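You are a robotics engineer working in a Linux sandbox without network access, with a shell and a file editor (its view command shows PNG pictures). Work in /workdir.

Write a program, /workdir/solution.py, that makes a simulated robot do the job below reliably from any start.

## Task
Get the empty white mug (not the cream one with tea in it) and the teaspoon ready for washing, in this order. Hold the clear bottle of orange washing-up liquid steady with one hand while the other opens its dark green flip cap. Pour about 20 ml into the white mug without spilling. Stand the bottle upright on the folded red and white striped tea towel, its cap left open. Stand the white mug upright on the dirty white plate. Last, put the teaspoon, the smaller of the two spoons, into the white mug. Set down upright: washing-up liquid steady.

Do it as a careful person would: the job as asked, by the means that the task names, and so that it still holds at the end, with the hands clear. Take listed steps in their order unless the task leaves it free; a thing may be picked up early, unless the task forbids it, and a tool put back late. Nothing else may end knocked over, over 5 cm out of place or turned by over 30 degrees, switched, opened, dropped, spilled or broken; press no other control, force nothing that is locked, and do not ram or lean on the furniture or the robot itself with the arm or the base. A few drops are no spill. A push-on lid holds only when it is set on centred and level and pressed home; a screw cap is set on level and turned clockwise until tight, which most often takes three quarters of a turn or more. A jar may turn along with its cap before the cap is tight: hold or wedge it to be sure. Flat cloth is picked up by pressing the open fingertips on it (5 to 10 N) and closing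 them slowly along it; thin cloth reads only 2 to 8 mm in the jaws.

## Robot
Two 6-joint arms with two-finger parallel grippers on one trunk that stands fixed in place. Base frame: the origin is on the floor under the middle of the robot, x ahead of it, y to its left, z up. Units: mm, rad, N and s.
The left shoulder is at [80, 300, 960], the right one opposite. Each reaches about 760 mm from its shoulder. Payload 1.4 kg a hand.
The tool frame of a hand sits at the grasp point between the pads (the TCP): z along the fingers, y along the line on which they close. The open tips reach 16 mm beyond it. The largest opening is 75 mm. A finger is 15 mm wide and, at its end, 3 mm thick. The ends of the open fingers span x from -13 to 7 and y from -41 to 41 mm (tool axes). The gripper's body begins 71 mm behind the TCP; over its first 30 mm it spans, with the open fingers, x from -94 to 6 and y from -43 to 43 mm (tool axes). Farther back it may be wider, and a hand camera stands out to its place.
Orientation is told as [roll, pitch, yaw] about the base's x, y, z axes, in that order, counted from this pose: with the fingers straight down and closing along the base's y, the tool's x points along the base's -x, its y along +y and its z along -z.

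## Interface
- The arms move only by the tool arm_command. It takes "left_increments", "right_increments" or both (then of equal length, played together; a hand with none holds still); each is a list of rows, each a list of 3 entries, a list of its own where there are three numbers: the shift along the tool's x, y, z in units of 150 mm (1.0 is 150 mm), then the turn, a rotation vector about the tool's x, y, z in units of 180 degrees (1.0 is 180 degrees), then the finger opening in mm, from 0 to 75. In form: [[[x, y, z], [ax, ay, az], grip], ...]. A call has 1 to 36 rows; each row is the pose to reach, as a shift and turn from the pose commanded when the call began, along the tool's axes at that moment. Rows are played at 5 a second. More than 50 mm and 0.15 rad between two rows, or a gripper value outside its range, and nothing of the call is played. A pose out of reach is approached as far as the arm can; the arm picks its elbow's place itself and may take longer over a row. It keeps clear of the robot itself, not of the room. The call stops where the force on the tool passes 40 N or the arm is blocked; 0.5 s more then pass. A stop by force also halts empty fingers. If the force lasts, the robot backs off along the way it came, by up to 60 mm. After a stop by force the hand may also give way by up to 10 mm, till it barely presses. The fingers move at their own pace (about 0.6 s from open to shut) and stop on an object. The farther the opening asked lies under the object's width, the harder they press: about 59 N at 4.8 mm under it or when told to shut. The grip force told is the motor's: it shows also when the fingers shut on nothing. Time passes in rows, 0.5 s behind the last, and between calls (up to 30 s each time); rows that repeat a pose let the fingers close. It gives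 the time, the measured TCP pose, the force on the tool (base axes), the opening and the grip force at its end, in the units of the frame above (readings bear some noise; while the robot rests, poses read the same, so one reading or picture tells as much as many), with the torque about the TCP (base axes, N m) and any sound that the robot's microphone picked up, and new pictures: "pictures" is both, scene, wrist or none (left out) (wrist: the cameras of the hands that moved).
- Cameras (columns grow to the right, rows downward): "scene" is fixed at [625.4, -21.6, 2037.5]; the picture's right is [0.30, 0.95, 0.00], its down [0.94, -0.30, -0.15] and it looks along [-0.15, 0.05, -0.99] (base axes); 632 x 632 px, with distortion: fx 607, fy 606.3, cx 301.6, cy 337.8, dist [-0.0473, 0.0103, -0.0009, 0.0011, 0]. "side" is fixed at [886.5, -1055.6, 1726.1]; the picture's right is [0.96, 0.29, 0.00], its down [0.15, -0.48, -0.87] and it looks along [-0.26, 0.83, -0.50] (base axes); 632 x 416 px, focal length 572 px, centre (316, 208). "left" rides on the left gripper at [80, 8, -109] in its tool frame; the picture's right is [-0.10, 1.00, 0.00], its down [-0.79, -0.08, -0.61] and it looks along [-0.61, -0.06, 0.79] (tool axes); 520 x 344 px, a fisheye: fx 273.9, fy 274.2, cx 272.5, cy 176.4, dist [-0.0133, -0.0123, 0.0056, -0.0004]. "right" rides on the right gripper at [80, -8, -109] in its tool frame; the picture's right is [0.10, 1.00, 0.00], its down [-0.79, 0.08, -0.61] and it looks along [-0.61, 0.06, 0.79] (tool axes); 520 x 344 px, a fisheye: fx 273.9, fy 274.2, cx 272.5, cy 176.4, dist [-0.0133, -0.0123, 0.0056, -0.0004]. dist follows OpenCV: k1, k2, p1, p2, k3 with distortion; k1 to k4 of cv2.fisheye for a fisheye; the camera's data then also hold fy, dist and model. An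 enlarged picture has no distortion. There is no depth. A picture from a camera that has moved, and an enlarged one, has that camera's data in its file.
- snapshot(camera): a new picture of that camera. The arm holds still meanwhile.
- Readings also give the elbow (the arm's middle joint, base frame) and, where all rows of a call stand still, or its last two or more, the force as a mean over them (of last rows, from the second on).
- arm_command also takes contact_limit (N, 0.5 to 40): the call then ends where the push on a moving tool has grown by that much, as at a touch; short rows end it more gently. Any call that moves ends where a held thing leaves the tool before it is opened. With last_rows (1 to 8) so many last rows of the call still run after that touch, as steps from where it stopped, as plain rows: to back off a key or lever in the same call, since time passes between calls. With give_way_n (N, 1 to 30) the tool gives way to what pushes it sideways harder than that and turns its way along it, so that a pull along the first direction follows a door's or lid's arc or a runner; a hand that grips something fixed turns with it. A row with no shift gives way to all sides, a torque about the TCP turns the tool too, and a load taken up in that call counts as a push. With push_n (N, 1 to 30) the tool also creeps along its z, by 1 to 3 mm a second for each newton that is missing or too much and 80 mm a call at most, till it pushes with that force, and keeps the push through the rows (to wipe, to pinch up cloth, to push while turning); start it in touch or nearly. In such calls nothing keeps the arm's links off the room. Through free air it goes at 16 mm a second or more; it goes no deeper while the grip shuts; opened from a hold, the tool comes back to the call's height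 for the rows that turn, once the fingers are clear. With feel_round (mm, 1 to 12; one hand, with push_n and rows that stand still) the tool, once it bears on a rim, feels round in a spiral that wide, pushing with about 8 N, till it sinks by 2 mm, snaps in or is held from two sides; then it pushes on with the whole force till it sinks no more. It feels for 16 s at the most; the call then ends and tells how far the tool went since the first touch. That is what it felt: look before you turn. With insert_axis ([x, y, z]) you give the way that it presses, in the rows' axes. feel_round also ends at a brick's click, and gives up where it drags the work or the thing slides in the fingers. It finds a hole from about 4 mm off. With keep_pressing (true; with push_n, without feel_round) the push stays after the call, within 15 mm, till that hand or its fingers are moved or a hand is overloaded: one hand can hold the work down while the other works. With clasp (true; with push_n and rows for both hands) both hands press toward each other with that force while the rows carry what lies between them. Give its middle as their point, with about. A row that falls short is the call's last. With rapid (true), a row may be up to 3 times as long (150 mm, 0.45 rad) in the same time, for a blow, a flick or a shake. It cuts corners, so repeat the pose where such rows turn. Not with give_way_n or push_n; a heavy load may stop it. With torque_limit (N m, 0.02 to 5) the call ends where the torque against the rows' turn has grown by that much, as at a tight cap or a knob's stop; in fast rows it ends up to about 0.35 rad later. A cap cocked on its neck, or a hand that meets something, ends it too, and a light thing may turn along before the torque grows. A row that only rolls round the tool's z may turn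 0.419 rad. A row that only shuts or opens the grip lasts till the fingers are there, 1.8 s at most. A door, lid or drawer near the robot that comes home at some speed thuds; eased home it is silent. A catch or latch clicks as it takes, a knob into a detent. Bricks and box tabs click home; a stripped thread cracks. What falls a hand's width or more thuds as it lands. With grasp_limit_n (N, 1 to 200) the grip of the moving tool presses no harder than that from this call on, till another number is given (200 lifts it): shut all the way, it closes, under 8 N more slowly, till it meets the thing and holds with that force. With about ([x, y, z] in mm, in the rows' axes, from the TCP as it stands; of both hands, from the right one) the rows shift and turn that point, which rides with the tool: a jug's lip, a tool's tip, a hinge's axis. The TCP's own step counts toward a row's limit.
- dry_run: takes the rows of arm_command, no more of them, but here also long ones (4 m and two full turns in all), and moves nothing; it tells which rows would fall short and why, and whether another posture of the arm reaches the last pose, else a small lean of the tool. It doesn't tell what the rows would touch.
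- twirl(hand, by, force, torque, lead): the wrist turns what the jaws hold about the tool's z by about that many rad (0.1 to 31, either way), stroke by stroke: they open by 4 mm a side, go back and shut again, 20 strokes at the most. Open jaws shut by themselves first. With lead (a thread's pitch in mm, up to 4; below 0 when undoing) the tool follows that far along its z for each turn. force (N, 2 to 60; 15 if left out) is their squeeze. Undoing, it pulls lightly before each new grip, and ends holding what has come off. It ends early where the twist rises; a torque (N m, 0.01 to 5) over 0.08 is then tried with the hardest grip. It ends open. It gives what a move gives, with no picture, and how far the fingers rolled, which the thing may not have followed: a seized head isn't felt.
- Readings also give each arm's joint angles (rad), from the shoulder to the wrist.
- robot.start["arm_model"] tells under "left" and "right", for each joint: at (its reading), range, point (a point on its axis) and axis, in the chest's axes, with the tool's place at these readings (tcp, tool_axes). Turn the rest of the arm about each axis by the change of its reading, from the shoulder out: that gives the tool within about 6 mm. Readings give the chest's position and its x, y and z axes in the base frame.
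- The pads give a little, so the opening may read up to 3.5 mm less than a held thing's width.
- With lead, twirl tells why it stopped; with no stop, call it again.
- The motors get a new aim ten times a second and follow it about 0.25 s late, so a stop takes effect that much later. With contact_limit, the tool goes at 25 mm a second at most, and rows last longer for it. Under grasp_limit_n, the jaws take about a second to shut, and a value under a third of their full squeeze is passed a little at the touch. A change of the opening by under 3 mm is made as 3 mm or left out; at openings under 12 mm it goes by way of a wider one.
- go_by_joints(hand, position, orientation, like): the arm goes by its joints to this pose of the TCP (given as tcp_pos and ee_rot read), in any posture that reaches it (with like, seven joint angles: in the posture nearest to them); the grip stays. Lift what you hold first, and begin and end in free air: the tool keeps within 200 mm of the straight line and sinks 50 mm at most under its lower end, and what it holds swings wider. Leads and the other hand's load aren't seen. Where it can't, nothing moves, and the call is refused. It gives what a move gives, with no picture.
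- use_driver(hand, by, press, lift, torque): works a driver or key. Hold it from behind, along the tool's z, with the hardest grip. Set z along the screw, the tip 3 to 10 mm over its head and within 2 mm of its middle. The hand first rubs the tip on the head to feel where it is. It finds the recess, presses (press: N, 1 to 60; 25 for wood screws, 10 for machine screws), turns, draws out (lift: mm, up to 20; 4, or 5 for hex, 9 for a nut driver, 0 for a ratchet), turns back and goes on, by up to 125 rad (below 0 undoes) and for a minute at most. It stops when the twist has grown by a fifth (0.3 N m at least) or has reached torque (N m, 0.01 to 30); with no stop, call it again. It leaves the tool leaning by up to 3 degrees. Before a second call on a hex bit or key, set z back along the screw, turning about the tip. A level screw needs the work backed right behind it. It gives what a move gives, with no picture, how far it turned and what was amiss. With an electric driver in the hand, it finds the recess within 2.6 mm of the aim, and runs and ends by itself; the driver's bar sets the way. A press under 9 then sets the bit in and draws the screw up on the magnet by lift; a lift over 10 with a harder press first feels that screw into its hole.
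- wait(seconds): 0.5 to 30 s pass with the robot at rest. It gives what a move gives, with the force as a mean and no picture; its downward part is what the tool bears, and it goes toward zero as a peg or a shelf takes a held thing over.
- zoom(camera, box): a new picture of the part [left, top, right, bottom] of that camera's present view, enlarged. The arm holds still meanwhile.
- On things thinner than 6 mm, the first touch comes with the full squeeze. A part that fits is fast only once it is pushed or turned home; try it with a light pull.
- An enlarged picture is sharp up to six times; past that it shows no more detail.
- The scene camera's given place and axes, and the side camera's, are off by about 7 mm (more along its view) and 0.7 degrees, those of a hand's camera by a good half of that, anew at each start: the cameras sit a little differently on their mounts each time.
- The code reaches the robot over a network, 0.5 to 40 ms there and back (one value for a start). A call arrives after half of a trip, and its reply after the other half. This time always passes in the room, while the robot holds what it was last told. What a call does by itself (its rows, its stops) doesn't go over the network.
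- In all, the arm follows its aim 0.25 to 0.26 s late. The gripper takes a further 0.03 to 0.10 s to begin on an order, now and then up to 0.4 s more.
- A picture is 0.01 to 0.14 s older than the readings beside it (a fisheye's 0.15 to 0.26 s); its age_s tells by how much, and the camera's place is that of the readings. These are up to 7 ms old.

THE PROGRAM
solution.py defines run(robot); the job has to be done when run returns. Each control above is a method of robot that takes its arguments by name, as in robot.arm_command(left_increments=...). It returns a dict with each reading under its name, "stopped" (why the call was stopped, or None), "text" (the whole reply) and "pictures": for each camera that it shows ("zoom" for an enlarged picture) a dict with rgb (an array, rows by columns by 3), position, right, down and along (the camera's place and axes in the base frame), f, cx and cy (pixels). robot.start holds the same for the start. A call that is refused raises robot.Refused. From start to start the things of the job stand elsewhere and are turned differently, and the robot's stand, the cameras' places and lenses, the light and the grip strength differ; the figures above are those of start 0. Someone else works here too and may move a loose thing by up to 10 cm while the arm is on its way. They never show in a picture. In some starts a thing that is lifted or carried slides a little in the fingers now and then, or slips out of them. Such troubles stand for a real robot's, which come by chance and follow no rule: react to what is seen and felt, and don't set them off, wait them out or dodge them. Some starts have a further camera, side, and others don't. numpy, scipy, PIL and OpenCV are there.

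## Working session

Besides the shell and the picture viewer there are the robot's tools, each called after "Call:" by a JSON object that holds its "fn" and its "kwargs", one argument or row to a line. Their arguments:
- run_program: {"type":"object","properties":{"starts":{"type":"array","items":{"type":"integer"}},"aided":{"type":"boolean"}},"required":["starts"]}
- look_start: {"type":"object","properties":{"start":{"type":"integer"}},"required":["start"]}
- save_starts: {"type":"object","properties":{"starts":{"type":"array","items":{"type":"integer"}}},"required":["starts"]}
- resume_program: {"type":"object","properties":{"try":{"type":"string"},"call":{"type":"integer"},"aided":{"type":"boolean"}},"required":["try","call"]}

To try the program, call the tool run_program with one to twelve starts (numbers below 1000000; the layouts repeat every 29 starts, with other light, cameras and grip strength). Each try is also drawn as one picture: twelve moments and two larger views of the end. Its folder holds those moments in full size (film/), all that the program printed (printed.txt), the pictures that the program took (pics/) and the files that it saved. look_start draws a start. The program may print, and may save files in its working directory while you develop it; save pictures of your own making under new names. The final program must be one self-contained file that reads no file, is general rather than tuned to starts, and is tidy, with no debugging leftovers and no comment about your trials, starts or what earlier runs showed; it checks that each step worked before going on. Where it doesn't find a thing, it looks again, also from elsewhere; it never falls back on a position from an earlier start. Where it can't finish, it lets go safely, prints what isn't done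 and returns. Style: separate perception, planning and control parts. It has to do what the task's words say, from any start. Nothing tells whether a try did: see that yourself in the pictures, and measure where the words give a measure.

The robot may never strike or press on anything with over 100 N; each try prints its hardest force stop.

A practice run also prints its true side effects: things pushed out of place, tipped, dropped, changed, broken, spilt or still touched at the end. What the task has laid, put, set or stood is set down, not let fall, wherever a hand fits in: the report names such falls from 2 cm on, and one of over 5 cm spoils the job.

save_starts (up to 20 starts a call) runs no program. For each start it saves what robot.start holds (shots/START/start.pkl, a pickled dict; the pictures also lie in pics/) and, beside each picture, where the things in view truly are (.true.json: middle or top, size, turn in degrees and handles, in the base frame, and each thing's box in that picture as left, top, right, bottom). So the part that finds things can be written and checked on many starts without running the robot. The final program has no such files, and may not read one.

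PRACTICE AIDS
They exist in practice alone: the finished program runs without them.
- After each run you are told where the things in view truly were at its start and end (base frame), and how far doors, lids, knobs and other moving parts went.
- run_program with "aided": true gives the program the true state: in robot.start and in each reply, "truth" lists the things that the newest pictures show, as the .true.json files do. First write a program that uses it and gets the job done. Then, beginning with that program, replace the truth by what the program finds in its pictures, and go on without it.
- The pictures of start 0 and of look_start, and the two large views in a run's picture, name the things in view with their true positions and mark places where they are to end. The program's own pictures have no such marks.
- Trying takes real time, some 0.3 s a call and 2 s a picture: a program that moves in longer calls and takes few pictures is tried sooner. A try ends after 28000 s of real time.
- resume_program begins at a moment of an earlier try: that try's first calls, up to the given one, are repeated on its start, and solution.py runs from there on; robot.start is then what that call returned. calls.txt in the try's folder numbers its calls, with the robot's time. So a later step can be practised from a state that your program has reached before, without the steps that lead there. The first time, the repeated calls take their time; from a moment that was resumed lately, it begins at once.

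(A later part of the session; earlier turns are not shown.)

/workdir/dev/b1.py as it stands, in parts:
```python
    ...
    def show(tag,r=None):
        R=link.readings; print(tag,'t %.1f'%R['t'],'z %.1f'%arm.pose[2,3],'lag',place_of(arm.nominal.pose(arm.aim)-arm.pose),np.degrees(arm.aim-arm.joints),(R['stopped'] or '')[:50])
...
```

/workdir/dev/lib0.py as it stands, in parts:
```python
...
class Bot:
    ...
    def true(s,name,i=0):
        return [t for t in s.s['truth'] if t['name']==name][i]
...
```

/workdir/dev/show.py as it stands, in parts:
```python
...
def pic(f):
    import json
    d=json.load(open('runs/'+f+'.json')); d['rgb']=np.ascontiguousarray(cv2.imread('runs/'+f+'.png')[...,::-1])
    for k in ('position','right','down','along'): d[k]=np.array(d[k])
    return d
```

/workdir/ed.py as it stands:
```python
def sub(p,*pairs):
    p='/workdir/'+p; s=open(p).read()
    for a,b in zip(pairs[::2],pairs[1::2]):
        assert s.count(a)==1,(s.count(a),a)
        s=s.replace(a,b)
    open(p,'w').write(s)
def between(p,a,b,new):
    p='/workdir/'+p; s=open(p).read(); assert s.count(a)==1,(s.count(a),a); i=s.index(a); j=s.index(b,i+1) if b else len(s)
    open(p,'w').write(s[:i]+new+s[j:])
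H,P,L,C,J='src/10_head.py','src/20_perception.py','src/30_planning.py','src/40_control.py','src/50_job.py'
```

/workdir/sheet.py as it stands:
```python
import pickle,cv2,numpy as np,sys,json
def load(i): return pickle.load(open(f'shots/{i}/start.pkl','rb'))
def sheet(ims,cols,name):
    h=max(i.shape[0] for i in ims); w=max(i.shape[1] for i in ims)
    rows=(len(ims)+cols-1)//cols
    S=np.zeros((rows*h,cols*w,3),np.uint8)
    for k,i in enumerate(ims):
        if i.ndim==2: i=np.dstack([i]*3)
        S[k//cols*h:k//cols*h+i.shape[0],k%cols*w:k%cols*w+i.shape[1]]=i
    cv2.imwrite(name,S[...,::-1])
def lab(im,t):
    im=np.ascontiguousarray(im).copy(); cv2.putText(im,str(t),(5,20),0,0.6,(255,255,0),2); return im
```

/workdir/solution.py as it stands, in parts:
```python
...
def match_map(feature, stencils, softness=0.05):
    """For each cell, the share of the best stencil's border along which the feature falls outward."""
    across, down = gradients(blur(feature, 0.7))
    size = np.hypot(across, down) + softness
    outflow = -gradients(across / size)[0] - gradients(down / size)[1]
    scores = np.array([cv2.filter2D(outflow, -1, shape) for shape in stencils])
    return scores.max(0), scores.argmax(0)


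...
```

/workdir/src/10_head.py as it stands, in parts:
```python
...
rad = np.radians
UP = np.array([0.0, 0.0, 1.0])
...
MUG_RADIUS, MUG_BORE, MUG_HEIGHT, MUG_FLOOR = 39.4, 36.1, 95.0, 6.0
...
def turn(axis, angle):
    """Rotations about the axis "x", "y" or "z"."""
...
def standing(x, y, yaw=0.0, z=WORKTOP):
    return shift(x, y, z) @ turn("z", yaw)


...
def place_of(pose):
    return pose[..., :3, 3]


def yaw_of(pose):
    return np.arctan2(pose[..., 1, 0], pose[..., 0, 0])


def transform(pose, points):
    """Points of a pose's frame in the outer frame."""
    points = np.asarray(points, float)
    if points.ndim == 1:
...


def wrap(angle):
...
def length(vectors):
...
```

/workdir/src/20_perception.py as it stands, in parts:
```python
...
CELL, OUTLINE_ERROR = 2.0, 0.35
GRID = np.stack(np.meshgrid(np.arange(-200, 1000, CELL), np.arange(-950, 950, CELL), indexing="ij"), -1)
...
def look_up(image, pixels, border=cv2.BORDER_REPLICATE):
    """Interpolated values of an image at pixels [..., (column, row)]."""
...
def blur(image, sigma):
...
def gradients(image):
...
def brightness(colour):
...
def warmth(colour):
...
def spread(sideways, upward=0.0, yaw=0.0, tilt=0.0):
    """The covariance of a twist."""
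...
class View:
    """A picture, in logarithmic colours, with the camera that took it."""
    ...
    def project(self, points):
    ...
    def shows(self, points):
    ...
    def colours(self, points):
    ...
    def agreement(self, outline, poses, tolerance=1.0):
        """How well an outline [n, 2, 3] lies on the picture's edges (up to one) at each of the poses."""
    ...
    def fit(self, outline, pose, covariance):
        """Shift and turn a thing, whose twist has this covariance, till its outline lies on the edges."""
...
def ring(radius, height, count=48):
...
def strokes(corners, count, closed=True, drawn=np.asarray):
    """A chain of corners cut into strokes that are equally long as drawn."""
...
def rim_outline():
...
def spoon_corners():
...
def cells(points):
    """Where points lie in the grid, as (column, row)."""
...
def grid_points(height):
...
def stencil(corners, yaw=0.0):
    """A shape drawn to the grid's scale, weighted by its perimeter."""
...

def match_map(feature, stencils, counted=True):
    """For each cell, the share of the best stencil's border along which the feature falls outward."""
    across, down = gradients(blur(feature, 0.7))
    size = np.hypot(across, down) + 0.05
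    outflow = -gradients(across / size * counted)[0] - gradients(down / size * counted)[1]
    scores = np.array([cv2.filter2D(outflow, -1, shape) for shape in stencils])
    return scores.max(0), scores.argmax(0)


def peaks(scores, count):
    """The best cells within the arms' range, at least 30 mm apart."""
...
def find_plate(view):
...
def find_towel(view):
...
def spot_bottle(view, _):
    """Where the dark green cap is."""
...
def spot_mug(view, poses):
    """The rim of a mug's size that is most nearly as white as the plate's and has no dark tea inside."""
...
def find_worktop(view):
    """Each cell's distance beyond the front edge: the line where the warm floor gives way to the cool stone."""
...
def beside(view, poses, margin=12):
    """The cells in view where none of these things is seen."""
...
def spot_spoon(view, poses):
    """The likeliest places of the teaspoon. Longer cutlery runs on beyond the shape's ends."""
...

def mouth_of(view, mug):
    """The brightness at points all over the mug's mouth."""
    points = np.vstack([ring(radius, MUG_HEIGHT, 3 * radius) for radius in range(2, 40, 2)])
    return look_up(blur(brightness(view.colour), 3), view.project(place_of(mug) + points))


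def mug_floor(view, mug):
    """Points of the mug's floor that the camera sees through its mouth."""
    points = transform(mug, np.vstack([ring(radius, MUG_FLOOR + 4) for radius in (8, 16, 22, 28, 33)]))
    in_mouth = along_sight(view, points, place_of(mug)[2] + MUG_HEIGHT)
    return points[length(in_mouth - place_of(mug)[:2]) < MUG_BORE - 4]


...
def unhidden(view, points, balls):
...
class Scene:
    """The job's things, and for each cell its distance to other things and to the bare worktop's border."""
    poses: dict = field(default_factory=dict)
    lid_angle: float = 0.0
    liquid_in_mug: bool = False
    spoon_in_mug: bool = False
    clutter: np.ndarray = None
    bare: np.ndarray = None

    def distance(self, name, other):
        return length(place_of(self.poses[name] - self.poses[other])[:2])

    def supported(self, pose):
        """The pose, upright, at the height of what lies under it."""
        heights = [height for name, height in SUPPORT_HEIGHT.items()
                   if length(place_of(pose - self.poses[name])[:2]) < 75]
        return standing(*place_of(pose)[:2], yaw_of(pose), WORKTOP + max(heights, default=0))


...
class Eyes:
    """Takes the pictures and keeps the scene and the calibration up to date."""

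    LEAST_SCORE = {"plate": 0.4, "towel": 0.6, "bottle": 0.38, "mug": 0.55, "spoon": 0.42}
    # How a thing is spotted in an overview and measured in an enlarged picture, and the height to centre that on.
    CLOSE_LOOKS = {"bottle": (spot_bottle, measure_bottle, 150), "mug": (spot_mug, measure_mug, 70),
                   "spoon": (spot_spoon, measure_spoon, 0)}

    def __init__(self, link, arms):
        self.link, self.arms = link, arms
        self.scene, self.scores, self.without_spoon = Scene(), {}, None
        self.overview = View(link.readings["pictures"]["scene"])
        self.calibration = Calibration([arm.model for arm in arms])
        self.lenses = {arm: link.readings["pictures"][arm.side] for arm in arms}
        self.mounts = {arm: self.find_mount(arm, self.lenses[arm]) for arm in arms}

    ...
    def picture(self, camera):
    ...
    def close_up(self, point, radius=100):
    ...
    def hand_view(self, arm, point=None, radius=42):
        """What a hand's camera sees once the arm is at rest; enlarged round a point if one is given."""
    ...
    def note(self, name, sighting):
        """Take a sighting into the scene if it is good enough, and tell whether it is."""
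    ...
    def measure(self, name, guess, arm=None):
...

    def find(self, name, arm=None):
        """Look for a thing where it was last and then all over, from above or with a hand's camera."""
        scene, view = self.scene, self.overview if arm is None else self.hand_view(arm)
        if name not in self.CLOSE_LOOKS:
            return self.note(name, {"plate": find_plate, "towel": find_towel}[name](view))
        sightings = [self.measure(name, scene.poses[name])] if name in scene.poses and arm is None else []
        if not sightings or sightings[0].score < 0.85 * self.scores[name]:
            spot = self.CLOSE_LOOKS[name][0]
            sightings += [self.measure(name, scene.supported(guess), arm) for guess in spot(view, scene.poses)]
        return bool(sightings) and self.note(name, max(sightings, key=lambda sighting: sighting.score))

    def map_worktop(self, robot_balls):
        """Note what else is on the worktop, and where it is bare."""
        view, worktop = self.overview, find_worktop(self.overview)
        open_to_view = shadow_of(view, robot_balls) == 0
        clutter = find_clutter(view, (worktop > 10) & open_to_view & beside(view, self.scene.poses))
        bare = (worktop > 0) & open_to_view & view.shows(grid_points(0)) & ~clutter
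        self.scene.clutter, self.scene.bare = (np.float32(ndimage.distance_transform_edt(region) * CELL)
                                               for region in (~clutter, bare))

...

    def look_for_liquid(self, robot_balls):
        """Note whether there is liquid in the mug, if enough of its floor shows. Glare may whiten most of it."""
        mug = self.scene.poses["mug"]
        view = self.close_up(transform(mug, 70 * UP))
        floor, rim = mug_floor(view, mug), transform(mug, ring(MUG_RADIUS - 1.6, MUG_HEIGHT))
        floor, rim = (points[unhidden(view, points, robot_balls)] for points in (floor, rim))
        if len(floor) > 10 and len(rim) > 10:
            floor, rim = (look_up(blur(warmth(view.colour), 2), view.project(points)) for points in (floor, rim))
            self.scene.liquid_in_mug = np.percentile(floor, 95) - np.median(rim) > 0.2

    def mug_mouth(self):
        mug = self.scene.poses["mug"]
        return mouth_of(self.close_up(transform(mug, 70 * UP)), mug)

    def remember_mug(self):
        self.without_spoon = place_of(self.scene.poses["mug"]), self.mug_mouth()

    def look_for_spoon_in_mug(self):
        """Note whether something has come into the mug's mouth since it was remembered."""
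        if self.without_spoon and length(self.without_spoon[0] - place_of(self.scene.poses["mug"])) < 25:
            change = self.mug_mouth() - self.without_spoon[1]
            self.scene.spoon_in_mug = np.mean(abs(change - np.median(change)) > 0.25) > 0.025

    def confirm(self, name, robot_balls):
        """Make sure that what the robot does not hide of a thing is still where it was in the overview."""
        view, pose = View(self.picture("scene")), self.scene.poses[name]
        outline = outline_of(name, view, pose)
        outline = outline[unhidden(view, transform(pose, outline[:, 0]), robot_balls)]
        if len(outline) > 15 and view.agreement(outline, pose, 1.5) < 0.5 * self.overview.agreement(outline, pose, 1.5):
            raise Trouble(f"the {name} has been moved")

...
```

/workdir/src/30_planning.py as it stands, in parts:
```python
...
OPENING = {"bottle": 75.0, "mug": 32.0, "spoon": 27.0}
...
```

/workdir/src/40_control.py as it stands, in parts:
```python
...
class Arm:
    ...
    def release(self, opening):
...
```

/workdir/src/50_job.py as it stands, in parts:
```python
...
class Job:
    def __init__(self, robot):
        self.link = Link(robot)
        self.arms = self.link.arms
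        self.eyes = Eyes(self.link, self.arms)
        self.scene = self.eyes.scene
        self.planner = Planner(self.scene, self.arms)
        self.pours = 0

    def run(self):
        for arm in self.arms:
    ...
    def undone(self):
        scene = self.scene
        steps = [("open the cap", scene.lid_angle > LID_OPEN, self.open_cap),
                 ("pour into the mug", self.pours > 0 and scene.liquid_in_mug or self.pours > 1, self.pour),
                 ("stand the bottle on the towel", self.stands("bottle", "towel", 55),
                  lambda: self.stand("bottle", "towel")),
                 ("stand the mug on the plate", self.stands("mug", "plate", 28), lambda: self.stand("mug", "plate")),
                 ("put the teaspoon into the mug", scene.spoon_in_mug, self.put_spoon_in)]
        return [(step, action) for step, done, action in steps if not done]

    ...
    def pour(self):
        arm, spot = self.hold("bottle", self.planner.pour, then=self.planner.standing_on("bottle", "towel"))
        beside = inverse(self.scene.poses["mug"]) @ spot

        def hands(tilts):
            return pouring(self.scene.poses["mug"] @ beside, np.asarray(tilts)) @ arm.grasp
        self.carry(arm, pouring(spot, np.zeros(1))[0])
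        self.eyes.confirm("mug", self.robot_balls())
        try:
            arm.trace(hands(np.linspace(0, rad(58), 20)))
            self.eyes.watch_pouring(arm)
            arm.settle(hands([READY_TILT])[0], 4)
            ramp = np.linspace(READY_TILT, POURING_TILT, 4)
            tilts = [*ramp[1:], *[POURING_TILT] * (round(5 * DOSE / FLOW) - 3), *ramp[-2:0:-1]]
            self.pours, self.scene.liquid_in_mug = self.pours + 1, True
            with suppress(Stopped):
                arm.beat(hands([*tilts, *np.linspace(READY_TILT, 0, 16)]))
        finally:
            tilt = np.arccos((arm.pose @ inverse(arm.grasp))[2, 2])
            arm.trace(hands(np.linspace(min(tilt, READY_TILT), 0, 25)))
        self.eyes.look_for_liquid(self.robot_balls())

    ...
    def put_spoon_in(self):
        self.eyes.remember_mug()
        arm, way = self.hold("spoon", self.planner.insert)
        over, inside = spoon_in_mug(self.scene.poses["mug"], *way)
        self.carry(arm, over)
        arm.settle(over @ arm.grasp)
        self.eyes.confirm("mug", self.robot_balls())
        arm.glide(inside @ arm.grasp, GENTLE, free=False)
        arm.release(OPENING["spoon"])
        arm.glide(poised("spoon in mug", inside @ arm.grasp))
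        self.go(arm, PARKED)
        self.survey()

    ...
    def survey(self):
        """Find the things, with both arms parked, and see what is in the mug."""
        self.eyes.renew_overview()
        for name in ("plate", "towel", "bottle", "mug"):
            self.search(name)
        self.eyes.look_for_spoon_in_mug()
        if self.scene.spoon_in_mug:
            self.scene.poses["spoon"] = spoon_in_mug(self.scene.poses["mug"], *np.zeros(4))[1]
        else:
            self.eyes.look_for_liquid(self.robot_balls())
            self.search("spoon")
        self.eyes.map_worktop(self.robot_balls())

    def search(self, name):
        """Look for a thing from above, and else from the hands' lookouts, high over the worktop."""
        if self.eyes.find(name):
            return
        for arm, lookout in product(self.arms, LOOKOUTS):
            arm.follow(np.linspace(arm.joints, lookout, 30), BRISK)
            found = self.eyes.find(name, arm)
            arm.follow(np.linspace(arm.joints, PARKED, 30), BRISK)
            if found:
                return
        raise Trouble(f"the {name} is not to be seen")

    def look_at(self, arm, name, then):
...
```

```bash
cd /workdir; sed -n '/^def spot_spoon/,/^# --- Close/p' /tmp/src_before/20_perception.py; cat dev/t_sp2.py; cat dev/t_sp3.py; cat dev/t_plan.py; ls shots | head -80; ls runs | tail -30; cat dev/lib0.py | head -40
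```

```text
def spot_spoon(view, poses):
    """The likeliest place of the teaspoon. Longer cutlery runs on beyond the shape's ends."""
    searched = beside(view, {name: pose for name, pose in poses.items() if name != "spoon"}) & (find_worktop(view) > 10)
    colour = view.colours(grid_points(8))
    contrast = colour - cv2.medianBlur(np.uint8(colour * 45), 35) / np.float32(45)
    feature = np.minimum(abs(brightness(contrast)) + 2 * abs(warmth(contrast)), 0.45)
    yaws = np.arange(0, 2 * np.pi, rad(4))
    scores, best = match_map(feature, [stencil(spoon_corners(), yaw) for yaw in yaws])
    beyond = np.array([(x, y, 0) for x in range(76, 100, 2) for y in range(-14, 15, 2)])
    ranked = []
    for cell in peaks(scores * searched, 6):
        spoon = standing(*GRID[cell], yaws[best[cell]])
        ends = look_up(feature * searched, cells(transform(spoon @ turn("z", np.array([0, np.pi])), beyond)))
        profiles = ends.reshape(2, 12, 15).mean(1)
        running_on = (profiles[:, 3:-3].max(1) - profiles.min(1)).max()
        ranked.append((scores[cell] - running_on, spoon))
    return [pose for _, pose in sorted(ranked, key=lambda entry: -entry[0])[:1]]


# --- Close looks
exec(open('dev/show.py').read().split("if __name__")[0]); exec(open('dev/show.py').read().split("'view/a.png')")[1])
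import json
def test(name,p,sp):
    v=View(p); P={'plate':find_plate(v).pose,'towel':find_towel(v).pose}; P['bottle']=spot_bottle(v,P)[0]; m=spot_mug(v,P)
    if m: P['mug']=m[0]
    C=spot_spoon(v,P); d=[length(place_of(c)[:2]-sp[:2]) for c in C]; i=int(np.argmin(d)); print(name,i,'%.0f/%.0f'%(d[i],np.degrees(wrap(yaw_of(C[i])-rad(sp[2])))),end=' | ')
if sys.argv[1]=='0':
    for k in ('134','314','666'): test(k,pic('046_start9/pics/%s_scene'%k),np.array([502,-249,150]))
    for f in sorted(glob.glob('runs/047*/z.pkl')):
        p,T,_=pickle.load(open(f,'rb')); t=[t for t in T if t['name']=='teaspoon'][0]; test(f[5:-6],p,np.r_[t['centre'][:2],t['yaw']])
else:
  for f in sorted(glob.glob('shots/*/start.pkl')):
    T=json.load(open(f.replace('start.pkl','pics/000_scene.true.json'))); T=T if isinstance(T,list) else T['things']; t=[t for t in T if t['name']=='teaspoon']
    if t: test(f.split('/')[1],pickle.load(open(f,'rb'))['pictures']['scene'],np.r_[t[0]['centre'][:2],t[0]['yaw']])
exec(open('dev/show.py').read().split("if __name__")[0]); exec(open('dev/show.py').read().split("'view/a.png')")[1])
view=View(pic('046_start9/pics/134_scene')); poses={'plate':find_plate(view).pose}
searched = beside(view, poses, 4) & (find_worktop(view) > 4)
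away, nearest = ndimage.distance_transform_edt(~searched, return_indices=True)
colour = view.colours(grid_points(8))[tuple(nearest)]
contrast = colour - cv2.medianBlur(np.uint8(colour * 45), 35) / np.float32(45)
feature = np.minimum(abs(brightness(contrast)) + 2 * abs(warmth(contrast)), 0.45)
yaws = np.arange(0, 2 * np.pi, rad(4))
scores, best = match_map(feature, [stencil(spoon_corners(), yaw) for yaw in yaws], searched)
c,r=np.int32(cells(np.array([510.,-266]))); s=np.s_[r-60:r+60,c-60:c+60]
ims=[np.uint8(np.exp(view.colours(grid_points(8)))[s].clip(0,255)),np.uint8(np.exp(colour[s]).clip(0,255)),np.uint8(feature[s]*500),np.uint8((scores[s]*500).clip(0,255))]
sheet([cv2.resize(i,(360,360),interpolation=0) for i in ims],4,'view/a.png'); print(scores[r-4:r+5,c-4:c+5].max(), [round(float(scores[c]),2) for c in peaks(scores*(away*CELL<14),12)])
import sys,time,os,pickle,glob
for f in ('10_head','20_perception','30_planning','40_control','50_job'): exec(open(f'src/{f}.py').read())
from types import SimpleNamespace as NS
np.set_printoptions(precision=2,suppress=True,linewidth=200)
def scene_of(i):
    P,c,b,off=pickle.load(open(f'scenes/sc{i}.pkl','rb'))
    return Scene(dict(P),clutter=c,bare=b),off
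def desc(p): return '(%d,%d,%d)'%(*place_of(p)[:2],np.degrees(yaw_of(p)))
def hd(p): return 'y%d p%d r%d'%(np.degrees(np.arctan2(p[1,2],p[0,2])),np.degrees(np.arcsin(-p[2,2])),np.degrees(np.arctan2(p[2,1],-p[2,0])))
class FakeArm(Arm):
    joints=PARKED; gap=75.
    def __init__(self,side,off):
        Arm.__init__(self,NS(readings={'chest position':[0,0,960]}),side); self.model.offset=off; self.width=None
    def follow(self,path,pace=STEADY,weight=None,**k): self.joints=path[-1]
    def beat(self,poses): self.joints=self.model.solve(poses[-1])[0]
    def fingers(self,o,*a,**k): self.opening=o; self.gap=o if o>0 else self.width
    def bear_down(self,*a): pass
    def touch_down(self,pose,*a,**k): self.glide(pose)
class FakeEyes:
    def __init__(self,sc): self.scene=sc; self.calibration=NS(loosen=lambda *a:0,reset=lambda *a:0)
    def sight(self,arm,part,*a,**k): arm.width=dict(bottle=45,cap=28,mug=6,spoon=8,plate=0)[part]
    def __getattr__(self,n): return lambda *a,**k:True
class Sim(Job):
    def __init__(self,sc,off):
        self.link=NS(call=lambda *a,**k:0)
        self.arms=[FakeArm(s,off) for s in ('left','right')]; self.eyes=FakeEyes(sc); self.scene=sc; self.planner=Planner(sc,self.arms); self.pours=0; self.log=[]
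    def grip(self,arm,name,grasp):
        Job.grip(self,arm,name,grasp); self.log.append(f'{arm.side[0].upper()}:{name[0]} {hd(arm.pose)}'+(' x%d s%d'%(transform(grasp@TIP_CORNER,[0,0,0])[0],np.degrees(np.arcsin(grasp[2,1]))) if name=='spoon' else ' NECK'*bool(by_collar(grasp))))
    def put_spoon_in(self): Job.put_spoon_in(self); self.scene.spoon_in_mug=True
    def set_down(self,arm,spot,*a):
        Job.set_down(self,arm,spot,*a); n=arm.held; s={'bottle':'towel','mug':'plate'}.get(n)
        self.log.append('ON-%d|'%self.scene.distance(n,s) if s and self.scene.distance(n,s)<60 else 'at'+desc(spot))
    def hold(self,name,task,then=None):
        arm,plan=Job.hold(self,name,task,then); m=task(arm,arm.grasp).merit
        if name=='spoon': self.log.append('IN lean%d h%d %s'%(np.degrees(plan[1]),plan[3],hd(spoon_in_mug(self.scene.poses['mug'],*plan)[1]@arm.grasp)))
        self.log.append('[%.1f]'%m); return arm,plan
def sim(sc,off,only=None):
    j=Sim(sc,off)
    try:
        if only in('spoon',):
            sc.poses['mug']=standing(*place_of(sc.poses['plate'])[:2],yaw_of(sc.poses['mug']),WORKTOP+6); sc.poses['bottle']=standing(*place_of(sc.poses['towel'])[:2],0,WORKTOP+16); j.put_spoon_in()
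        else:
            j.calibrate()
            while j.undone(): j.undone()[0][1]()
    except Trouble as t: j.log.append('FAIL '+str(t))
    return ' '.join(j.log)
def jiggle(sc,seed):
    r=np.random.default_rng(seed); P=Planner(sc,[])
    for n in ('bottle','mug','spoon'):
        for k in range(200):
            p=standing(*(place_of(sc.poses[n])[:2]+r.uniform(-70,70,2)),r.uniform(-np.pi,np.pi)); f=placed(p,BALLS[n]*[1,1,0,1])
            if (look_up(sc.bare,cells(f))-f[:,3]).min()>10 and P.room(f,(n,),floor=500)>25: sc.poses[n]=p; break
if __name__=='__main__':
  only=os.environ.get('ONLY')
  for i in map(int,sys.argv[1:]):
    sc,off=scene_of(i%100)
    if i>=100: jiggle(sc,i)
    t0=time.time(); d=desc(sc.poses['spoon'])+desc(sc.poses['plate']) if only else ''; r=sim(sc,off,only); print(i,d,r,'%.0fs'%(time.time()-t0),flush=True)
0
1
10
11
12
13
14
15
16
17
18
19
2
3
4
5
6
7
8
9
036_start5
037_start13
037_start17
037_start2
038_start0
038_start1
038_start4
038_start6
038_start8
038_start9
039_start0
039_start2
039_start3
039_start5
039_start6
039_start9
040_start9
041_start9
042_start9
043_start1
044_start9
045_start5
046_start8
046_start9
047_start30
047_start32
047_start35
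047_start39
047_start42
047_start47
import numpy as np, cv2, json, pickle, time
from scipy.spatial.transform import Rotation as Rot
np.set_printoptions(precision=2,suppress=True,linewidth=160)
D=np.diag([-1.,1,-1])
def rpy2R(r): return Rot.from_euler('xyz',r).as_matrix()@D
def R2rpy(R): return Rot.from_matrix(R@D).as_euler('xyz')
def rv(v): return Rot.from_rotvec(v).as_matrix()
def lg(R): return Rot.from_matrix(R).as_rotvec()
def Rx(a): return rv([a,0,0])
def Ry(a): return rv([0,a,0])
def Rz(a): return rv([0,0,a])
rad=np.radians; deg=np.degrees
def aim(yaw,pitch,roll=0):
    return Rz(rad(yaw))@Ry(rad(90+pitch))@Rz(rad(roll))
SG={'left':-1,'right':1}
LIM=np.array([[-2.58309, 3.01942], [-1.53589, 2.05949], [0.03491, 3.05433], [-1.53589, 1.53589], [0.03491, 3.10669], [-2.05949, 2.05949]])
L1,L2,A2,L3=264.,252.24,0.2402,73.9
TO=np.array([43.8,0,166.4])
def fk(h,q):
    s=SG[h]; q1,q2,q4,q5,q6,q7=q
    B=Rz(s*q1); o=np.array([60,-s*300,960.])
    u=lambda a:B@np.array([np.sin(a),0,np.cos(a)])
    sh=o+B@[20,0,0]; el=sh+L1*u(q2); w5=el+L2*u(q2+q4-A2); W=w5+L3*u(q2+q4+q5)
    R=B@Ry(q2+q4+q5)@Rx(s*(q6-np.pi/2))@Rz(s*q7)
    return W+R@TO,R,[sh,el,w5,W]
def ik(h,p,R):
    s=SG[h]; W=p-R@TO-np.array([60,-s*300,960.])
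    az=np.arctan2(W[1],W[0]); M=Rz(-az)@R
    f6=-np.arcsin(M[1,2]); th=np.arctan2(M[0,2],M[2,2])%(2*np.pi); f7=np.arctan2(M[1,0],M[1,1])
    x=np.hypot(W[0],W[1])-20-L3*np.sin(th); z=W[2]-L3*np.cos(th); d=np.hypot(x,z)
    c=(d*d-L1*L1-L2*L2)/(2*L1*L2); e=np.arccos(np.clip(c,-1,1))
    q2=np.arctan2(x,z)-np.arctan2(L2*np.sin(e),L1+L2*np.cos(e)); q4=e+A2
    q=np.array([s*az,q2,q4,th-q2-q4,np.pi/2+s*f6,s*f7])
    m=min((q-LIM[:,0]).min(),(LIM[:,1]-q).min())
    return q,m,L1+L2-d
def proj(c,X):
    d=np.asarray(X,float)-c['position']; x,y,z=d@c['right'],d@c['down'],d@c['along']
    if c.get('model')=='fisheye':
        r=np.hypot(x,y)+1e-9; t=np.arctan2(r,z); k=c['dist']; t=t*(1+k[0]*t**2+k[1]*t**4+k[2]*t**6+k[3]*t**8); x,y=x*t/r,y*t/r
    else:
```

```bash
cd /workdir; export PYTHONPATH=$PYTHONPATH:.; cat dev/show.py; cat > dev/t_sp4.py <<'EOF'
exec(open('dev/show.py').read().split("if __name__")[0]); exec(open('dev/show.py').read().split("'view/a.png')")[1])
import json,time
def old(view, poses, margin=0):
    searched = beside(view, {name: pose for name, pose in poses.items() if name != "spoon"},margin) & (find_worktop(view) > 10)
    colour = view.colours(grid_points(8))
    contrast = colour - cv2.medianBlur(np.uint8(colour * 45), 35) / np.float32(45)
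    feature = np.minimum(abs(brightness(contrast)) + 2 * abs(warmth(contrast)), 0.45)
    yaws = np.arange(0, 2 * np.pi, rad(4))
    scores, best = match_map(feature, [stencil(spoon_corners(), yaw) for yaw in yaws])
    ranked = []
    for cell in peaks(scores * searched, 12):
        spoon = standing(*GRID[cell], yaws[best[cell]])
        ranked.append((scores[cell], spoon))
    return sorted(ranked, key=lambda entry: -entry[0])
def edge(view,poses,margin=0):
    searched = beside(view, {name: pose for name, pose in poses.items() if name != "spoon"},margin) & (find_worktop(view) > 10)
    across, down = gradients(blur(view.colours(grid_points(6)), 0.5))
    field = np.dstack([(down ** 2 - across ** 2).sum(-1), -2 * (across * down).sum(-1)])/ ((across ** 2 + down ** 2).sum(-1, keepdims=True) + 0.035 ** 2)
    yaws = np.arange(0, 2 * np.pi, rad(4)); S=[]
    o=strokes(spoon_corners(),400)
    for y in yaws:
        p=transform(turn('z',y),o.reshape(-1,3)).reshape(-1,2,3)[...,1::-1]/CELL; d=p[:,1]-p[:,0]; m=np.rint(p.mean(1)).astype(int)+37; n=(d*d).sum(-1)
        K=np.zeros((75,75,2),np.float32); np.add.at(K,(m[:,1],m[:,0]),np.stack([d[:,0]**2-d[:,1]**2,2*d[:,0]*d[:,1]],-1)/n[:,None]/400)
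        S.append(sum(cv2.filter2D(np.ascontiguousarray(field[...,i]),-1,K[...,i]) for i in (0,1)))
    scores,best=np.max(S,0),np.argmax(S,0)
    return [(scores[c],standing(*GRID[c],yaws[best[c]])) for c in peaks(scores*searched,12)]
def test(name,p,sp):
    v=View(p); P={'plate':find_plate(v).pose,'towel':find_towel(v).pose}; P['bottle']=spot_bottle(v,P)[0]; m=spot_mug(v,P)
    if m: P['mug']=m[0]
    print(name,end=': ')
    for f in (old,edge):
        t=time.time(); C=f(v,P); d=[length(place_of(c)[:2]-sp[:2]) for _,c in C]; i=int(np.argmin(d)); print(i,'%.0f/%.0f'%(d[i],np.degrees(wrap(yaw_of(C[i][1])-rad(sp[2])))),'%.2f vs %.2f'%(C[i][0],C[i==0][0]),'%.1fs'%(time.time()-t),end=' | ')
    print()
if sys.argv[1]=='0':
    for k in ('134','314','666'): test(k,pic('046_start9/pics/%s_scene'%k),np.array([502,-249,150]))
    for f in sorted(glob.glob('runs/047*/z.pkl')):
        p,T,_=pickle.load(open(f,'rb')); t=[t for t in T if t['name']=='teaspoon'][0]; test(f[5:-6],p,np.r_[t['centre'][:2],t['yaw']])
else:
  for f in sorted(glob.glob('shots/*/start.pkl')):
    T=json.load(open(f.replace('start.pkl','pics/000_scene.true.json'))); T=T if isinstance(T,list) else T['things']; t=[t for t in T if t['name']=='teaspoon']
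    if t: test(f.split('/')[1],pickle.load(open(f,'rb'))['pictures']['scene'],np.r_[t[0]['centre'][:2],t[0]['yaw']])
EOF
(python3 dev/t_sp4.py 0 > /tmp/a.txt 2>&1 & python3 dev/t_sp4.py 1 > /tmp/b.txt 2>&1; wait); cat /tmp/a.txt /tmp/b.txt
```

```text
import sys,glob
for f in ('10_head','20_perception'): exec(open(f'src/{f}.py').read())
from sheet import *
def logs(pats):
    out=[]
    for p in pats:
        for f in sorted(glob.glob(f'runs/{p}*/log.pkl')):
            out+=[dict(L,run=f.split('/')[1].replace('_start','/')) for L in pickle.load(open(f,'rb'))]
    return out
def draw(L,found=None,outline=None,text=None,size=316,rad_=None):
    v=View(L['picture'],L['camera']); o=L['outline']; c=transform(L['pose'],o.mean((0,1))); h=rad_ or min(v.size[1]/2,max(30*v.scale(c),0.8*np.ptp(v.project(transform(L['pose'],o[:,0])),axis=0).max()))
    u=v.project(c); k=size/(2*h); M=np.array([[k,0,size/2-k*u[0]],[0,k,size/2-k*u[1]]]); im=cv2.warpAffine(L['picture']['rgb'],M,(size,size),flags=cv2.INTER_CUBIC); im=np.uint8(255*(im/255.)**.7)
    for P,oo,col in ((L['pose'],o,(255,0,255)),(L['found'] if found is None else found,o if outline is None else outline,(0,255,0))):
        for p in v.project(transform(P,oo[::2,0])): cv2.circle(im,tuple(np.int32(M@[*p,1]+.5)),1,col,-1)
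    return lab(im,text or '%s c%d %.2f'%(L['run'],L['call'],L['score']))
if __name__=='__main__':
    Ls=[L for L in logs(sys.argv[2:]) if sys.argv[1] in ('all',L['name'])]
    sheet([draw(L) for L in Ls[:20]],5,'view/a.png')
def pic(f):
    import json
    d=json.load(open('runs/'+f+'.json')); d['rgb']=np.ascontiguousarray(cv2.imread('runs/'+f+'.png')[...,::-1])
    for k in ('position','right','down','along'): d[k]=np.array(d[k])
    return d
134: 9 13/2 0.30 vs 0.43 3.1s | 6 78/110 0.55 vs 0.65 4.6s | 
314: 9 13/2 0.31 vs 0.43 3.0s | 11 25/6 0.53 vs 0.66 4.5s | 
666: 9 21/10 0.28 vs 0.43 2.8s | 10 25/6 0.54 vs 0.64 4.5s | 
047_start30: 0 10/1 0.58 vs 0.50 3.1s | 1 10/1 0.67 vs 0.74 4.9s | 
047_start32: 0 13/-1 0.61 vs 0.46 3.5s | 0 17/-1 0.69 vs 0.69 4.8s | 
047_start35: 0 11/-0 0.53 vs 0.47 2.8s | 2 11/-0 0.64 vs 0.72 4.3s | 
047_start39: 0 9/3 0.57 vs 0.42 2.7s | 0 10/3 0.71 vs 0.55 4.0s | 
047_start42: 0 14/1 0.58 vs 0.42 2.3s | 0 9/1 0.65 vs 0.64 4.0s | 
047_start47: 0 10/-2 0.59 vs 0.48 2.7s | 6 120/-126 0.55 vs 0.70 4.2s | 
0: 0 16/3 0.47 vs 0.46 3.4s | 7 14/3 0.58 vs 0.66 4.9s | 
1: 0 14/1 0.57 vs 0.53 3.0s | 1 14/1 0.71 vs 0.75 4.6s | 
10: 0 9/3 0.55 vs 0.44 3.4s | 4 9/3 0.62 vs 0.68 5.1s | 
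11: 0 12/2 0.48 vs 0.43 3.6s | 7 163/74 0.56 vs 0.68 5.5s | 
12: 0 6/3 0.50 vs 0.38 3.1s | 2 8/3 0.55 vs 0.69 4.0s | 
13: 0 8/1 0.56 vs 0.45 3.0s | 2 5/1 0.65 vs 0.79 4.2s | 
14: 0 8/3 0.54 vs 0.50 3.0s | 7 9/-1 0.61 vs 0.78 4.2s | 
15: 0 9/-1 0.59 vs 0.44 2.8s | 7 10/-1 0.61 vs 0.70 4.2s | 
16: 0 4/0 0.60 vs 0.49 3.0s | 2 1/0 0.70 vs 0.74 4.1s | 
17: 0 16/1 0.55 vs 0.46 2.9s | 3 16/1 0.61 vs 0.69 4.1s | 
18: 0 1/-2 0.60 vs 0.55 2.9s | 4 3/-2 0.62 vs 0.73 4.1s | 
19: 1 27/-0 0.53 vs 0.53 2.8s | 3 27/4 0.67 vs 0.74 4.2s | 
2: 0 9/1 0.59 vs 0.47 2.6s | 2 9/1 0.61 vs 0.72 3.9s | 
3: 0 13/-1 0.63 vs 0.47 2.7s | 1 9/3 0.68 vs 0.72 4.0s | 
4: 1 37/4 0.45 vs 0.51 2.7s | 3 327/136 0.62 vs 0.76 4.2s | 
5: 0 17/-2 0.58 vs 0.49 2.8s | 5 205/90 0.64 vs 0.72 4.0s | 
6: 0 9/-0 0.54 vs 0.45 2.8s | 3 9/-0 0.67 vs 0.69 4.1s | 
7: 0 15/-1 0.56 vs 0.37 2.5s | 0 15/-1 0.70 vs 0.67 3.9s | 
8: 0 11/-3 0.58 vs 0.56 2.6s | 7 11/-3 0.61 vs 0.74 3.7s | 
9: 0 19/2 0.44 vs 0.44 2.2s | 5 22/2 0.58 vs 0.64 3.5s | 
```

```bash
cd /workdir; export PYTHONPATH=$PYTHONPATH:.; python3 - <<'EOF'
from ed import *
between(P,'def spot_spoon','# --- Close looks','''def spot_spoon(view, poses):
    """The likeliest places of the teaspoon. Longer cutlery runs on beyond the shape's ends."""
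    others = {name: pose for name, pose in poses.items() if name != "spoon"}
    on_worktop = find_worktop(view) > 10
    colour = view.colours(grid_points(8))
    contrast = colour - cv2.medianBlur(np.uint8(colour * 45), 35) / np.float32(45)
    feature = np.minimum(abs(brightness(contrast)) + 2 * abs(warmth(contrast)), 0.45)
    yaws = np.arange(0, 2 * np.pi, rad(4))
    scores, best = match_map(feature, [stencil(spoon_corners(), yaw) for yaw in yaws])
    feature *= beside(view, others) & on_worktop
    beyond = np.array([(x, y, 0) for x in range(76, 100, 2) for y in range(-14, 15, 2)])
    ranked = []
    for cell in peaks(scores * (beside(view, others, 0) & on_worktop), 20):
        spoon = standing(*GRID[cell], yaws[best[cell]])
        ends = look_up(feature, cells(transform(spoon @ turn("z", np.array([0, np.pi])), beyond)))
        profiles = ends.reshape(2, 12, 15).mean(1)
        running_on = (profiles[:, 3:-3].max(1) - profiles.min(1)).max()
        strayed = length(place_of(spoon - poses.get("spoon", spoon))) > 140
        ranked.append((scores[cell] - running_on - 0.15 * strayed, spoon))
    return [pose for _, pose in sorted(ranked, key=lambda entry: -entry[0])[:6]]


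''')
sub(P,'def match_map(feature, stencils, counted=True):','def match_map(feature, stencils):',
'-gradients(across / size * counted)[0] - gradients(down / size * counted)[1]','-gradients(across / size)[0] - gradients(down / size)[1]')
between(P,'    def find(self, name, arm=None):','    def map_worktop','''    def find(self, name, arm=None):
        """Look for a thing where it was last and then all over, from above or with a hand's camera."""
        scene, view = self.scene, self.overview if arm is None else self.hand_view(arm)
        if name not in self.CLOSE_LOOKS:
            return self.note(name, {"plate": find_plate, "towel": find_towel}[name](view))

        def guesses():
            if name in scene.poses and arm is None:
                yield scene.poses[name]
            yield from map(scene.supported, self.CLOSE_LOOKS[name][0](view, scene.poses))
        sightings, certain = [], max(self.LEAST_SCORE[name] + 0.1, 0.85 * self.scores.get(name, 0))
        for guess in guesses():
            sightings.append(self.measure(name, guess, arm))
            if sightings[-1].score > certain:
                break
        return bool(sightings) and self.note(name, max(sightings, key=lambda sighting: sighting.score))

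''')
sub(P,'"mug": 0.55','"mug": 0.44')
sub(J,'''            if found:
                return
''','''            if found:
                self.eyes.find(name)
                return
''')
EOF
sed -i 's/C=spot_spoon(v,P);/P.update({"spoon":standing(sp[0]+60,sp[1]+60)} if len(name)==3 else {}); C=spot_spoon(v,P);/' dev/t_sp2.py
(python3 dev/t_sp2.py 0 > /tmp/a.txt 2>&1 & python3 dev/t_sp2.py 1 > /tmp/b.txt 2>&1; wait); cat /tmp/a.txt; echo; cat /tmp/b.txt; echo; for r in 046_start8 030_start2 030_start3 031_start7; do grep -n -i "mouth" runs/$r/printed.txt; ls runs/$r/pics | grep png | tail -14 | tr '\n' ' '; echo; done
```

```text
134 0 13/2 | 314 0 13/2 | 666 0 21/10 | 047_start30 0 10/1 | 047_start32 0 13/-1 | 047_start35 0 11/-0 | 047_start39 0 9/3 | 047_start42 0 14/1 | 047_start47 0 10/-2 | 
0 0 16/3 | 1 0 14/1 | 10 0 9/3 | 11 0 12/2 | 12 0 6/3 | 13 0 8/1 | 14 0 8/3 | 15 0 9/-1 | 16 0 4/0 | 17 0 16/1 | 18 0 1/-2 | 19 0 27/-0 | 2 0 9/1 | 3 0 13/-1 | 4 0 37/4 | 5 0 17/-2 | 6 0 9/-0 | 7 0 15/-1 | 8 0 11/-3 | 9 0 19/2 | 
30:[322 345s] mouth change 0.025
304_scene.png 321_scene.png 322_zoom.png 323_zoom.png 324_zoom.png 325_zoom.png 326_zoom.png 330_right.png 333_right.png 349_scene.png 354_scene.png 355_zoom.png 356_zoom.png 357_zoom.png 
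28:[155 213s] mouth change 0.000
34:[182 244s] mouth change 0.000
36:[194 263s] mouth change 0.000
40:[222 296s] mouth change 0.129
210_zoom.png 211_zoom.png 212_zoom.png 213_zoom.png 216_left.png 221_right.png 223_zoom.png 227_right.png 230_right.png 245_scene.png 250_scene.png 251_zoom.png 252_zoom.png 253_zoom.png 
31:[207 278s] mouth change 0.000
36:[234 317s] mouth change 0.100
211_right.png 235_scene.png 236_zoom.png 237_zoom.png 238_zoom.png 239_zoom.png 240_zoom.png 244_right.png 247_right.png 258_scene.png 263_scene.png 264_zoom.png 265_zoom.png 266_zoom.png 
37:[200 277s] mouth change 0.000
39:[212 297s] mouth change 0.000
43:[244 336s] mouth change 0.121
230_zoom.png 231_zoom.png 232_zoom.png 233_zoom.png 236_left.png 241_right.png 243_zoom.png 247_right.png 250_right.png 268_scene.png 273_scene.png 274_zoom.png 275_zoom.png 276_zoom.png 
```

```bash
cd /workdir; export PYTHONPATH=$PYTHONPATH:.; cat > dev/t_mouth.py <<'EOF'
exec(open('dev/show.py').read().split("if __name__")[0]); exec(open('dev/show.py').read().split("'view/a.png')")[1])
ims=[]
for r,a,b in (('046_start8',326,357),('030_start2',223,253),('030_start3',240,266),('031_start7',243,276)):
    for k in (a,b): ims.append(lab(cv2.resize(pic(f'{r}/pics/{k:03d}_zoom')['rgb'],(316,316),interpolation=cv2.INTER_AREA),f'{r} {k}'))
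sheet(ims,4,'view/a.png')
EOF
python3 dev/t_mouth.py; tail -12 runs/046_start8/printed.txt
```

```text
[221 233s] note bottle (660,66,915,3) 0.52 lid 143 [ 671   62 1023] y4.0 t0
[234 254s] gripped left mug  y-27 p49 gap 6.0 miss [-0.2  0.   1. ]
[243 261s] lifted mug w 2.4 z 936.0 gap 6.0
[272 283s] confirm plate 68 0.87/0.88
[284 292s] set mug (434,-62,906,100) miss [ 2. -3. 19.]
[290 299s] note mug (448,-76,905,94) 0.79  [459 -63 954] y95.0 t0
[291 299s] tint 1.52 n104
[310 325s] gripped right spoon  y23 p52 gap 7.8 miss [0.2 3.8 4.8]
[311 327s] lifted spoon w 0.0 z 931.0 gap 7.5
[314 334s] confirm mug 64 0.66/0.67
[322 345s] mouth change 0.025
[322 345s] cpu 33
```

View /workdir/view/a.png

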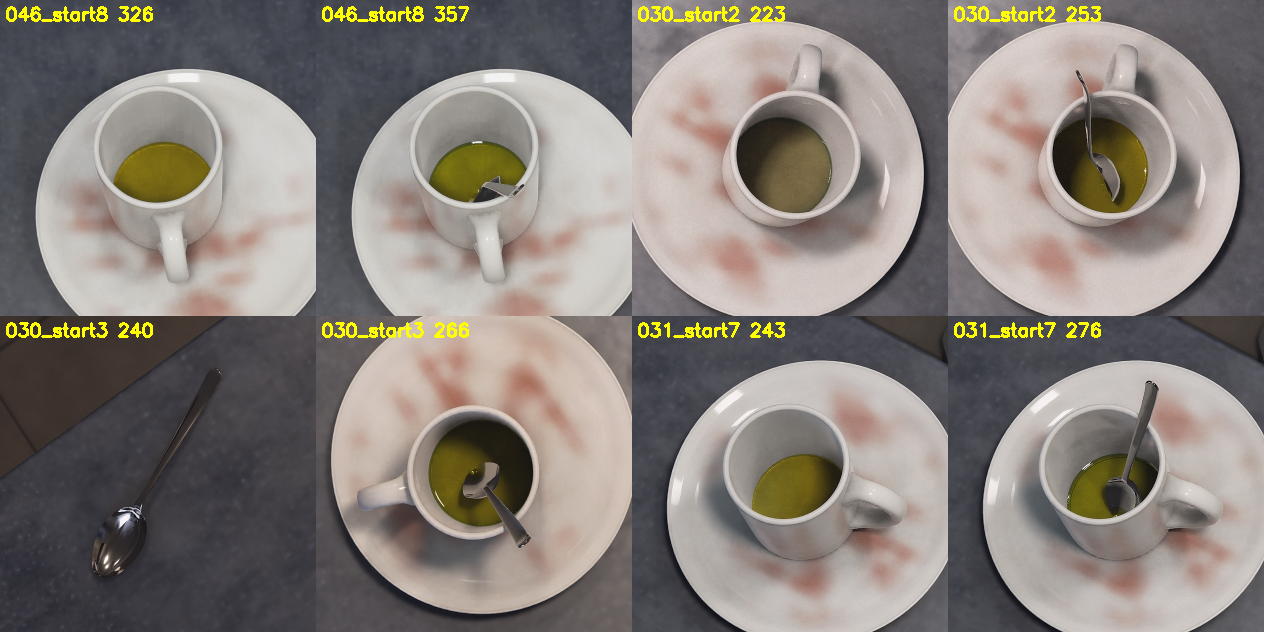

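```bash
cd /workdir; export PYTHONPATH=$PYTHONPATH:.; cat > dev/t_mouth.py <<'EOF'
exec(open('dev/show.py').read().split("if __name__")[0]); exec(open('dev/show.py').read().split("'view/a.png')")[1])
def mouth(view,mug,s):
    points = np.vstack([ring(radius, MUG_HEIGHT, 3 * radius) for radius in range(2, 34, 2)])
    return look_up(blur(view.colour, s), view.project(place_of(mug) + points))
def mugpose(v):
    c=place_of(v.camera); d=v.camera[:3,2]; d=v.camera[:3,:3]@np.array([(316-v.picture['cx'])/v.picture['f'],(316-v.picture['cy'])/v.picture['f'],1]); p=c+d*(976-c[2])/d[2]
    return v.fit(rim_outline(),standing(*p[:2],0,906),spread(5))
for r,ks in (('046_start8',(326,323,324,356,357)),('030_start2',(223,211,212,252,253)),('030_start3',(237,238,239,265,266)),('031_start7',(243,231,232,275,276))):
    V=[View(pic(f'{r}/pics/{k:03d}_zoom')) for k in ks]; M=[mugpose(v) for v in V]
    for k,v,m in zip(ks,V,M):
        out=[]
        for s in (1.5,3):
            c=mouth(v,m.pose,s)-mouth(V[0],M[0].pose,s); c=abs(c-np.median(c,0)).max(-1); out+=[np.mean(c>t) for t in (.25,.35,.5)]
        print(r,k,'%.2f'%m.score,np.round(out,3))
EOF
python3 dev/t_mouth.py
```

```text
046_start8 326 0.80 [0. 0. 0. 0. 0. 0.]
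046_start8 323 0.80 [0. 0. 0. 0. 0. 0.]
046_start8 324 0.80 [0. 0. 0. 0. 0. 0.]
046_start8 356 0.73 [0.076 0.043 0.037 0.058 0.047 0.037]
046_start8 357 0.73 [0.075 0.045 0.037 0.058 0.047 0.037]
030_start2 223 0.73 [0. 0. 0. 0. 0. 0.]
030_start2 211 0.73 [0. 0. 0. 0. 0. 0.]
030_start2 212 0.10 [0.566 0.499 0.415 0.564 0.502 0.413]
030_start2 252 0.72 [0.52  0.436 0.358 0.487 0.415 0.331]
030_start2 253 0.71 [0.523 0.44  0.354 0.488 0.417 0.327]
030_start3 237 0.68 [0. 0. 0. 0. 0. 0.]
030_start3 238 0.69 [0. 0. 0. 0. 0. 0.]
030_start3 239 0.69 [0. 0. 0. 0. 0. 0.]
030_start3 265 0.64 [0.549 0.444 0.289 0.531 0.422 0.263]
030_start3 266 0.63 [0.551 0.441 0.283 0.529 0.424 0.266]
031_start7 243 0.82 [0. 0. 0. 0. 0. 0.]
031_start7 231 0.82 [0. 0. 0. 0. 0. 0.]
031_start7 232 0.01 [0.52  0.46  0.404 0.528 0.466 0.407]
031_start7 275 0.78 [0.327 0.233 0.142 0.312 0.229 0.129]
031_start7 276 0.79 [0.328 0.233 0.141 0.314 0.23  0.127]
```

```bash
cd /workdir; export PYTHONPATH=$PYTHONPATH:.; python3 - <<'EOF'
from ed import *
between(P,'def mouth_of','def mug_floor','''def mouth_of(view, mug):
    """The colours at points all over the mug's mouth."""
    points = np.vstack([ring(radius, MUG_HEIGHT, 3 * radius) for radius in range(2, 34, 2)])
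    return look_up(blur(view.colour, 2), view.project(place_of(mug) + points))


''')
between(P,'    def look_for_liquid','    def confirm','''    def look_for_liquid(self, robot_balls):
        """Note whether there is liquid in the mug, if enough of its floor shows. Glare may whiten most of it."""
        if self.scene.liquid_in_mug:
            return
        mug = self.scene.poses["mug"]
        view = self.close_up(transform(mug, 70 * UP))
        floor, rim = mug_floor(view, mug), rim_outline()
        floor = floor[unhidden(view, floor, robot_balls)]
        rim = rim[unhidden(view, transform(mug, rim[:, 0]), robot_balls)]
        if len(floor) > 10 and len(rim) > 20 and view.agreement(rim, mug, 2.0) > 0.2:
            rim = transform(mug, rim[:, 0] * [0.98, 0.98, 1])
            floor, rim = (look_up(blur(warmth(view.colour), 2), view.project(points)) for points in (floor, rim))
            self.scene.liquid_in_mug = bool(np.percentile(floor, 95) - np.median(rim) > 0.2)

    def mug_mouth(self):
        mug = self.scene.poses["mug"]
        return mouth_of(self.close_up(transform(mug, 70 * UP)), mug)

    def look_for_spoon_in_mug(self, mouth_before):
        """Note whether something has come into the mug's mouth."""
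        change = self.mug_mouth() - mouth_before
        self.scene.spoon_in_mug = np.mean(abs(change - np.median(change, 0)).max(-1) > 0.3) > 0.015

''')
sub(P,'''            rim = transform(mug, rim[:, 0] * [0.98, 0.98, 1])
''','''            rim = transform(mug, ring(MUG_RADIUS - 1.6, MUG_HEIGHT))
            rim = rim[unhidden(view, rim, robot_balls)]
''')
sub(P,'self.scene, self.scores, self.without_spoon = Scene(), {}, None','self.scene, self.scores = Scene(), {}',
'''    """The job's things, and for each cell its distance to other things and to the bare worktop's border."""''',
'''    """The job's things, and for each cell its distance to other things and to the bare worktop's border.
    liquid_in_mug is None while that is not known."""''',
'liquid_in_mug: bool = False','liquid_in_mug: bool = None')
sub(J,'''        self.pours = 0

''','''        self.pours, self.mouth_before_spoon = 0, None

''',
'self.pours > 0 and scene.liquid_in_mug or self.pours > 1','self.pours > (scene.liquid_in_mug is False)',
'self.pours, self.scene.liquid_in_mug = self.pours + 1, True','self.pours, self.scene.liquid_in_mug = self.pours + 1, None',
'        self.eyes.remember_mug()\n','        mouth = self.eyes.mug_mouth()\n',
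'''        arm.release(OPENING["spoon"])
''','''        self.mouth_before_spoon = mouth
        arm.release(OPENING["spoon"])
''',
'''        self.eyes.look_for_spoon_in_mug()
''','''        if self.mouth_before_spoon is not None:
            self.eyes.look_for_spoon_in_mug(self.mouth_before_spoon)
            self.mouth_before_spoon = None
''')
EOF
sed -n '/def look_for_liquid/,/def mug_mouth/p' src/20_perception.py
```

```text
    def look_for_liquid(self, robot_balls):
        """Note whether there is liquid in the mug, if enough of its floor shows. Glare may whiten most of it."""
        if self.scene.liquid_in_mug:
            return
        mug = self.scene.poses["mug"]
        view = self.close_up(transform(mug, 70 * UP))
        floor, rim = mug_floor(view, mug), rim_outline()
        floor = floor[unhidden(view, floor, robot_balls)]
        rim = rim[unhidden(view, transform(mug, rim[:, 0]), robot_balls)]
        if len(floor) > 10 and len(rim) > 20 and view.agreement(rim, mug, 2.0) > 0.2:
            rim = transform(mug, ring(MUG_RADIUS - 1.6, MUG_HEIGHT))
            rim = rim[unhidden(view, rim, robot_balls)]
            floor, rim = (look_up(blur(warmth(view.colour), 2), view.project(points)) for points in (floor, rim))
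            self.scene.liquid_in_mug = bool(np.percentile(floor, 95) - np.median(rim) > 0.2)

    def mug_mouth(self):
```

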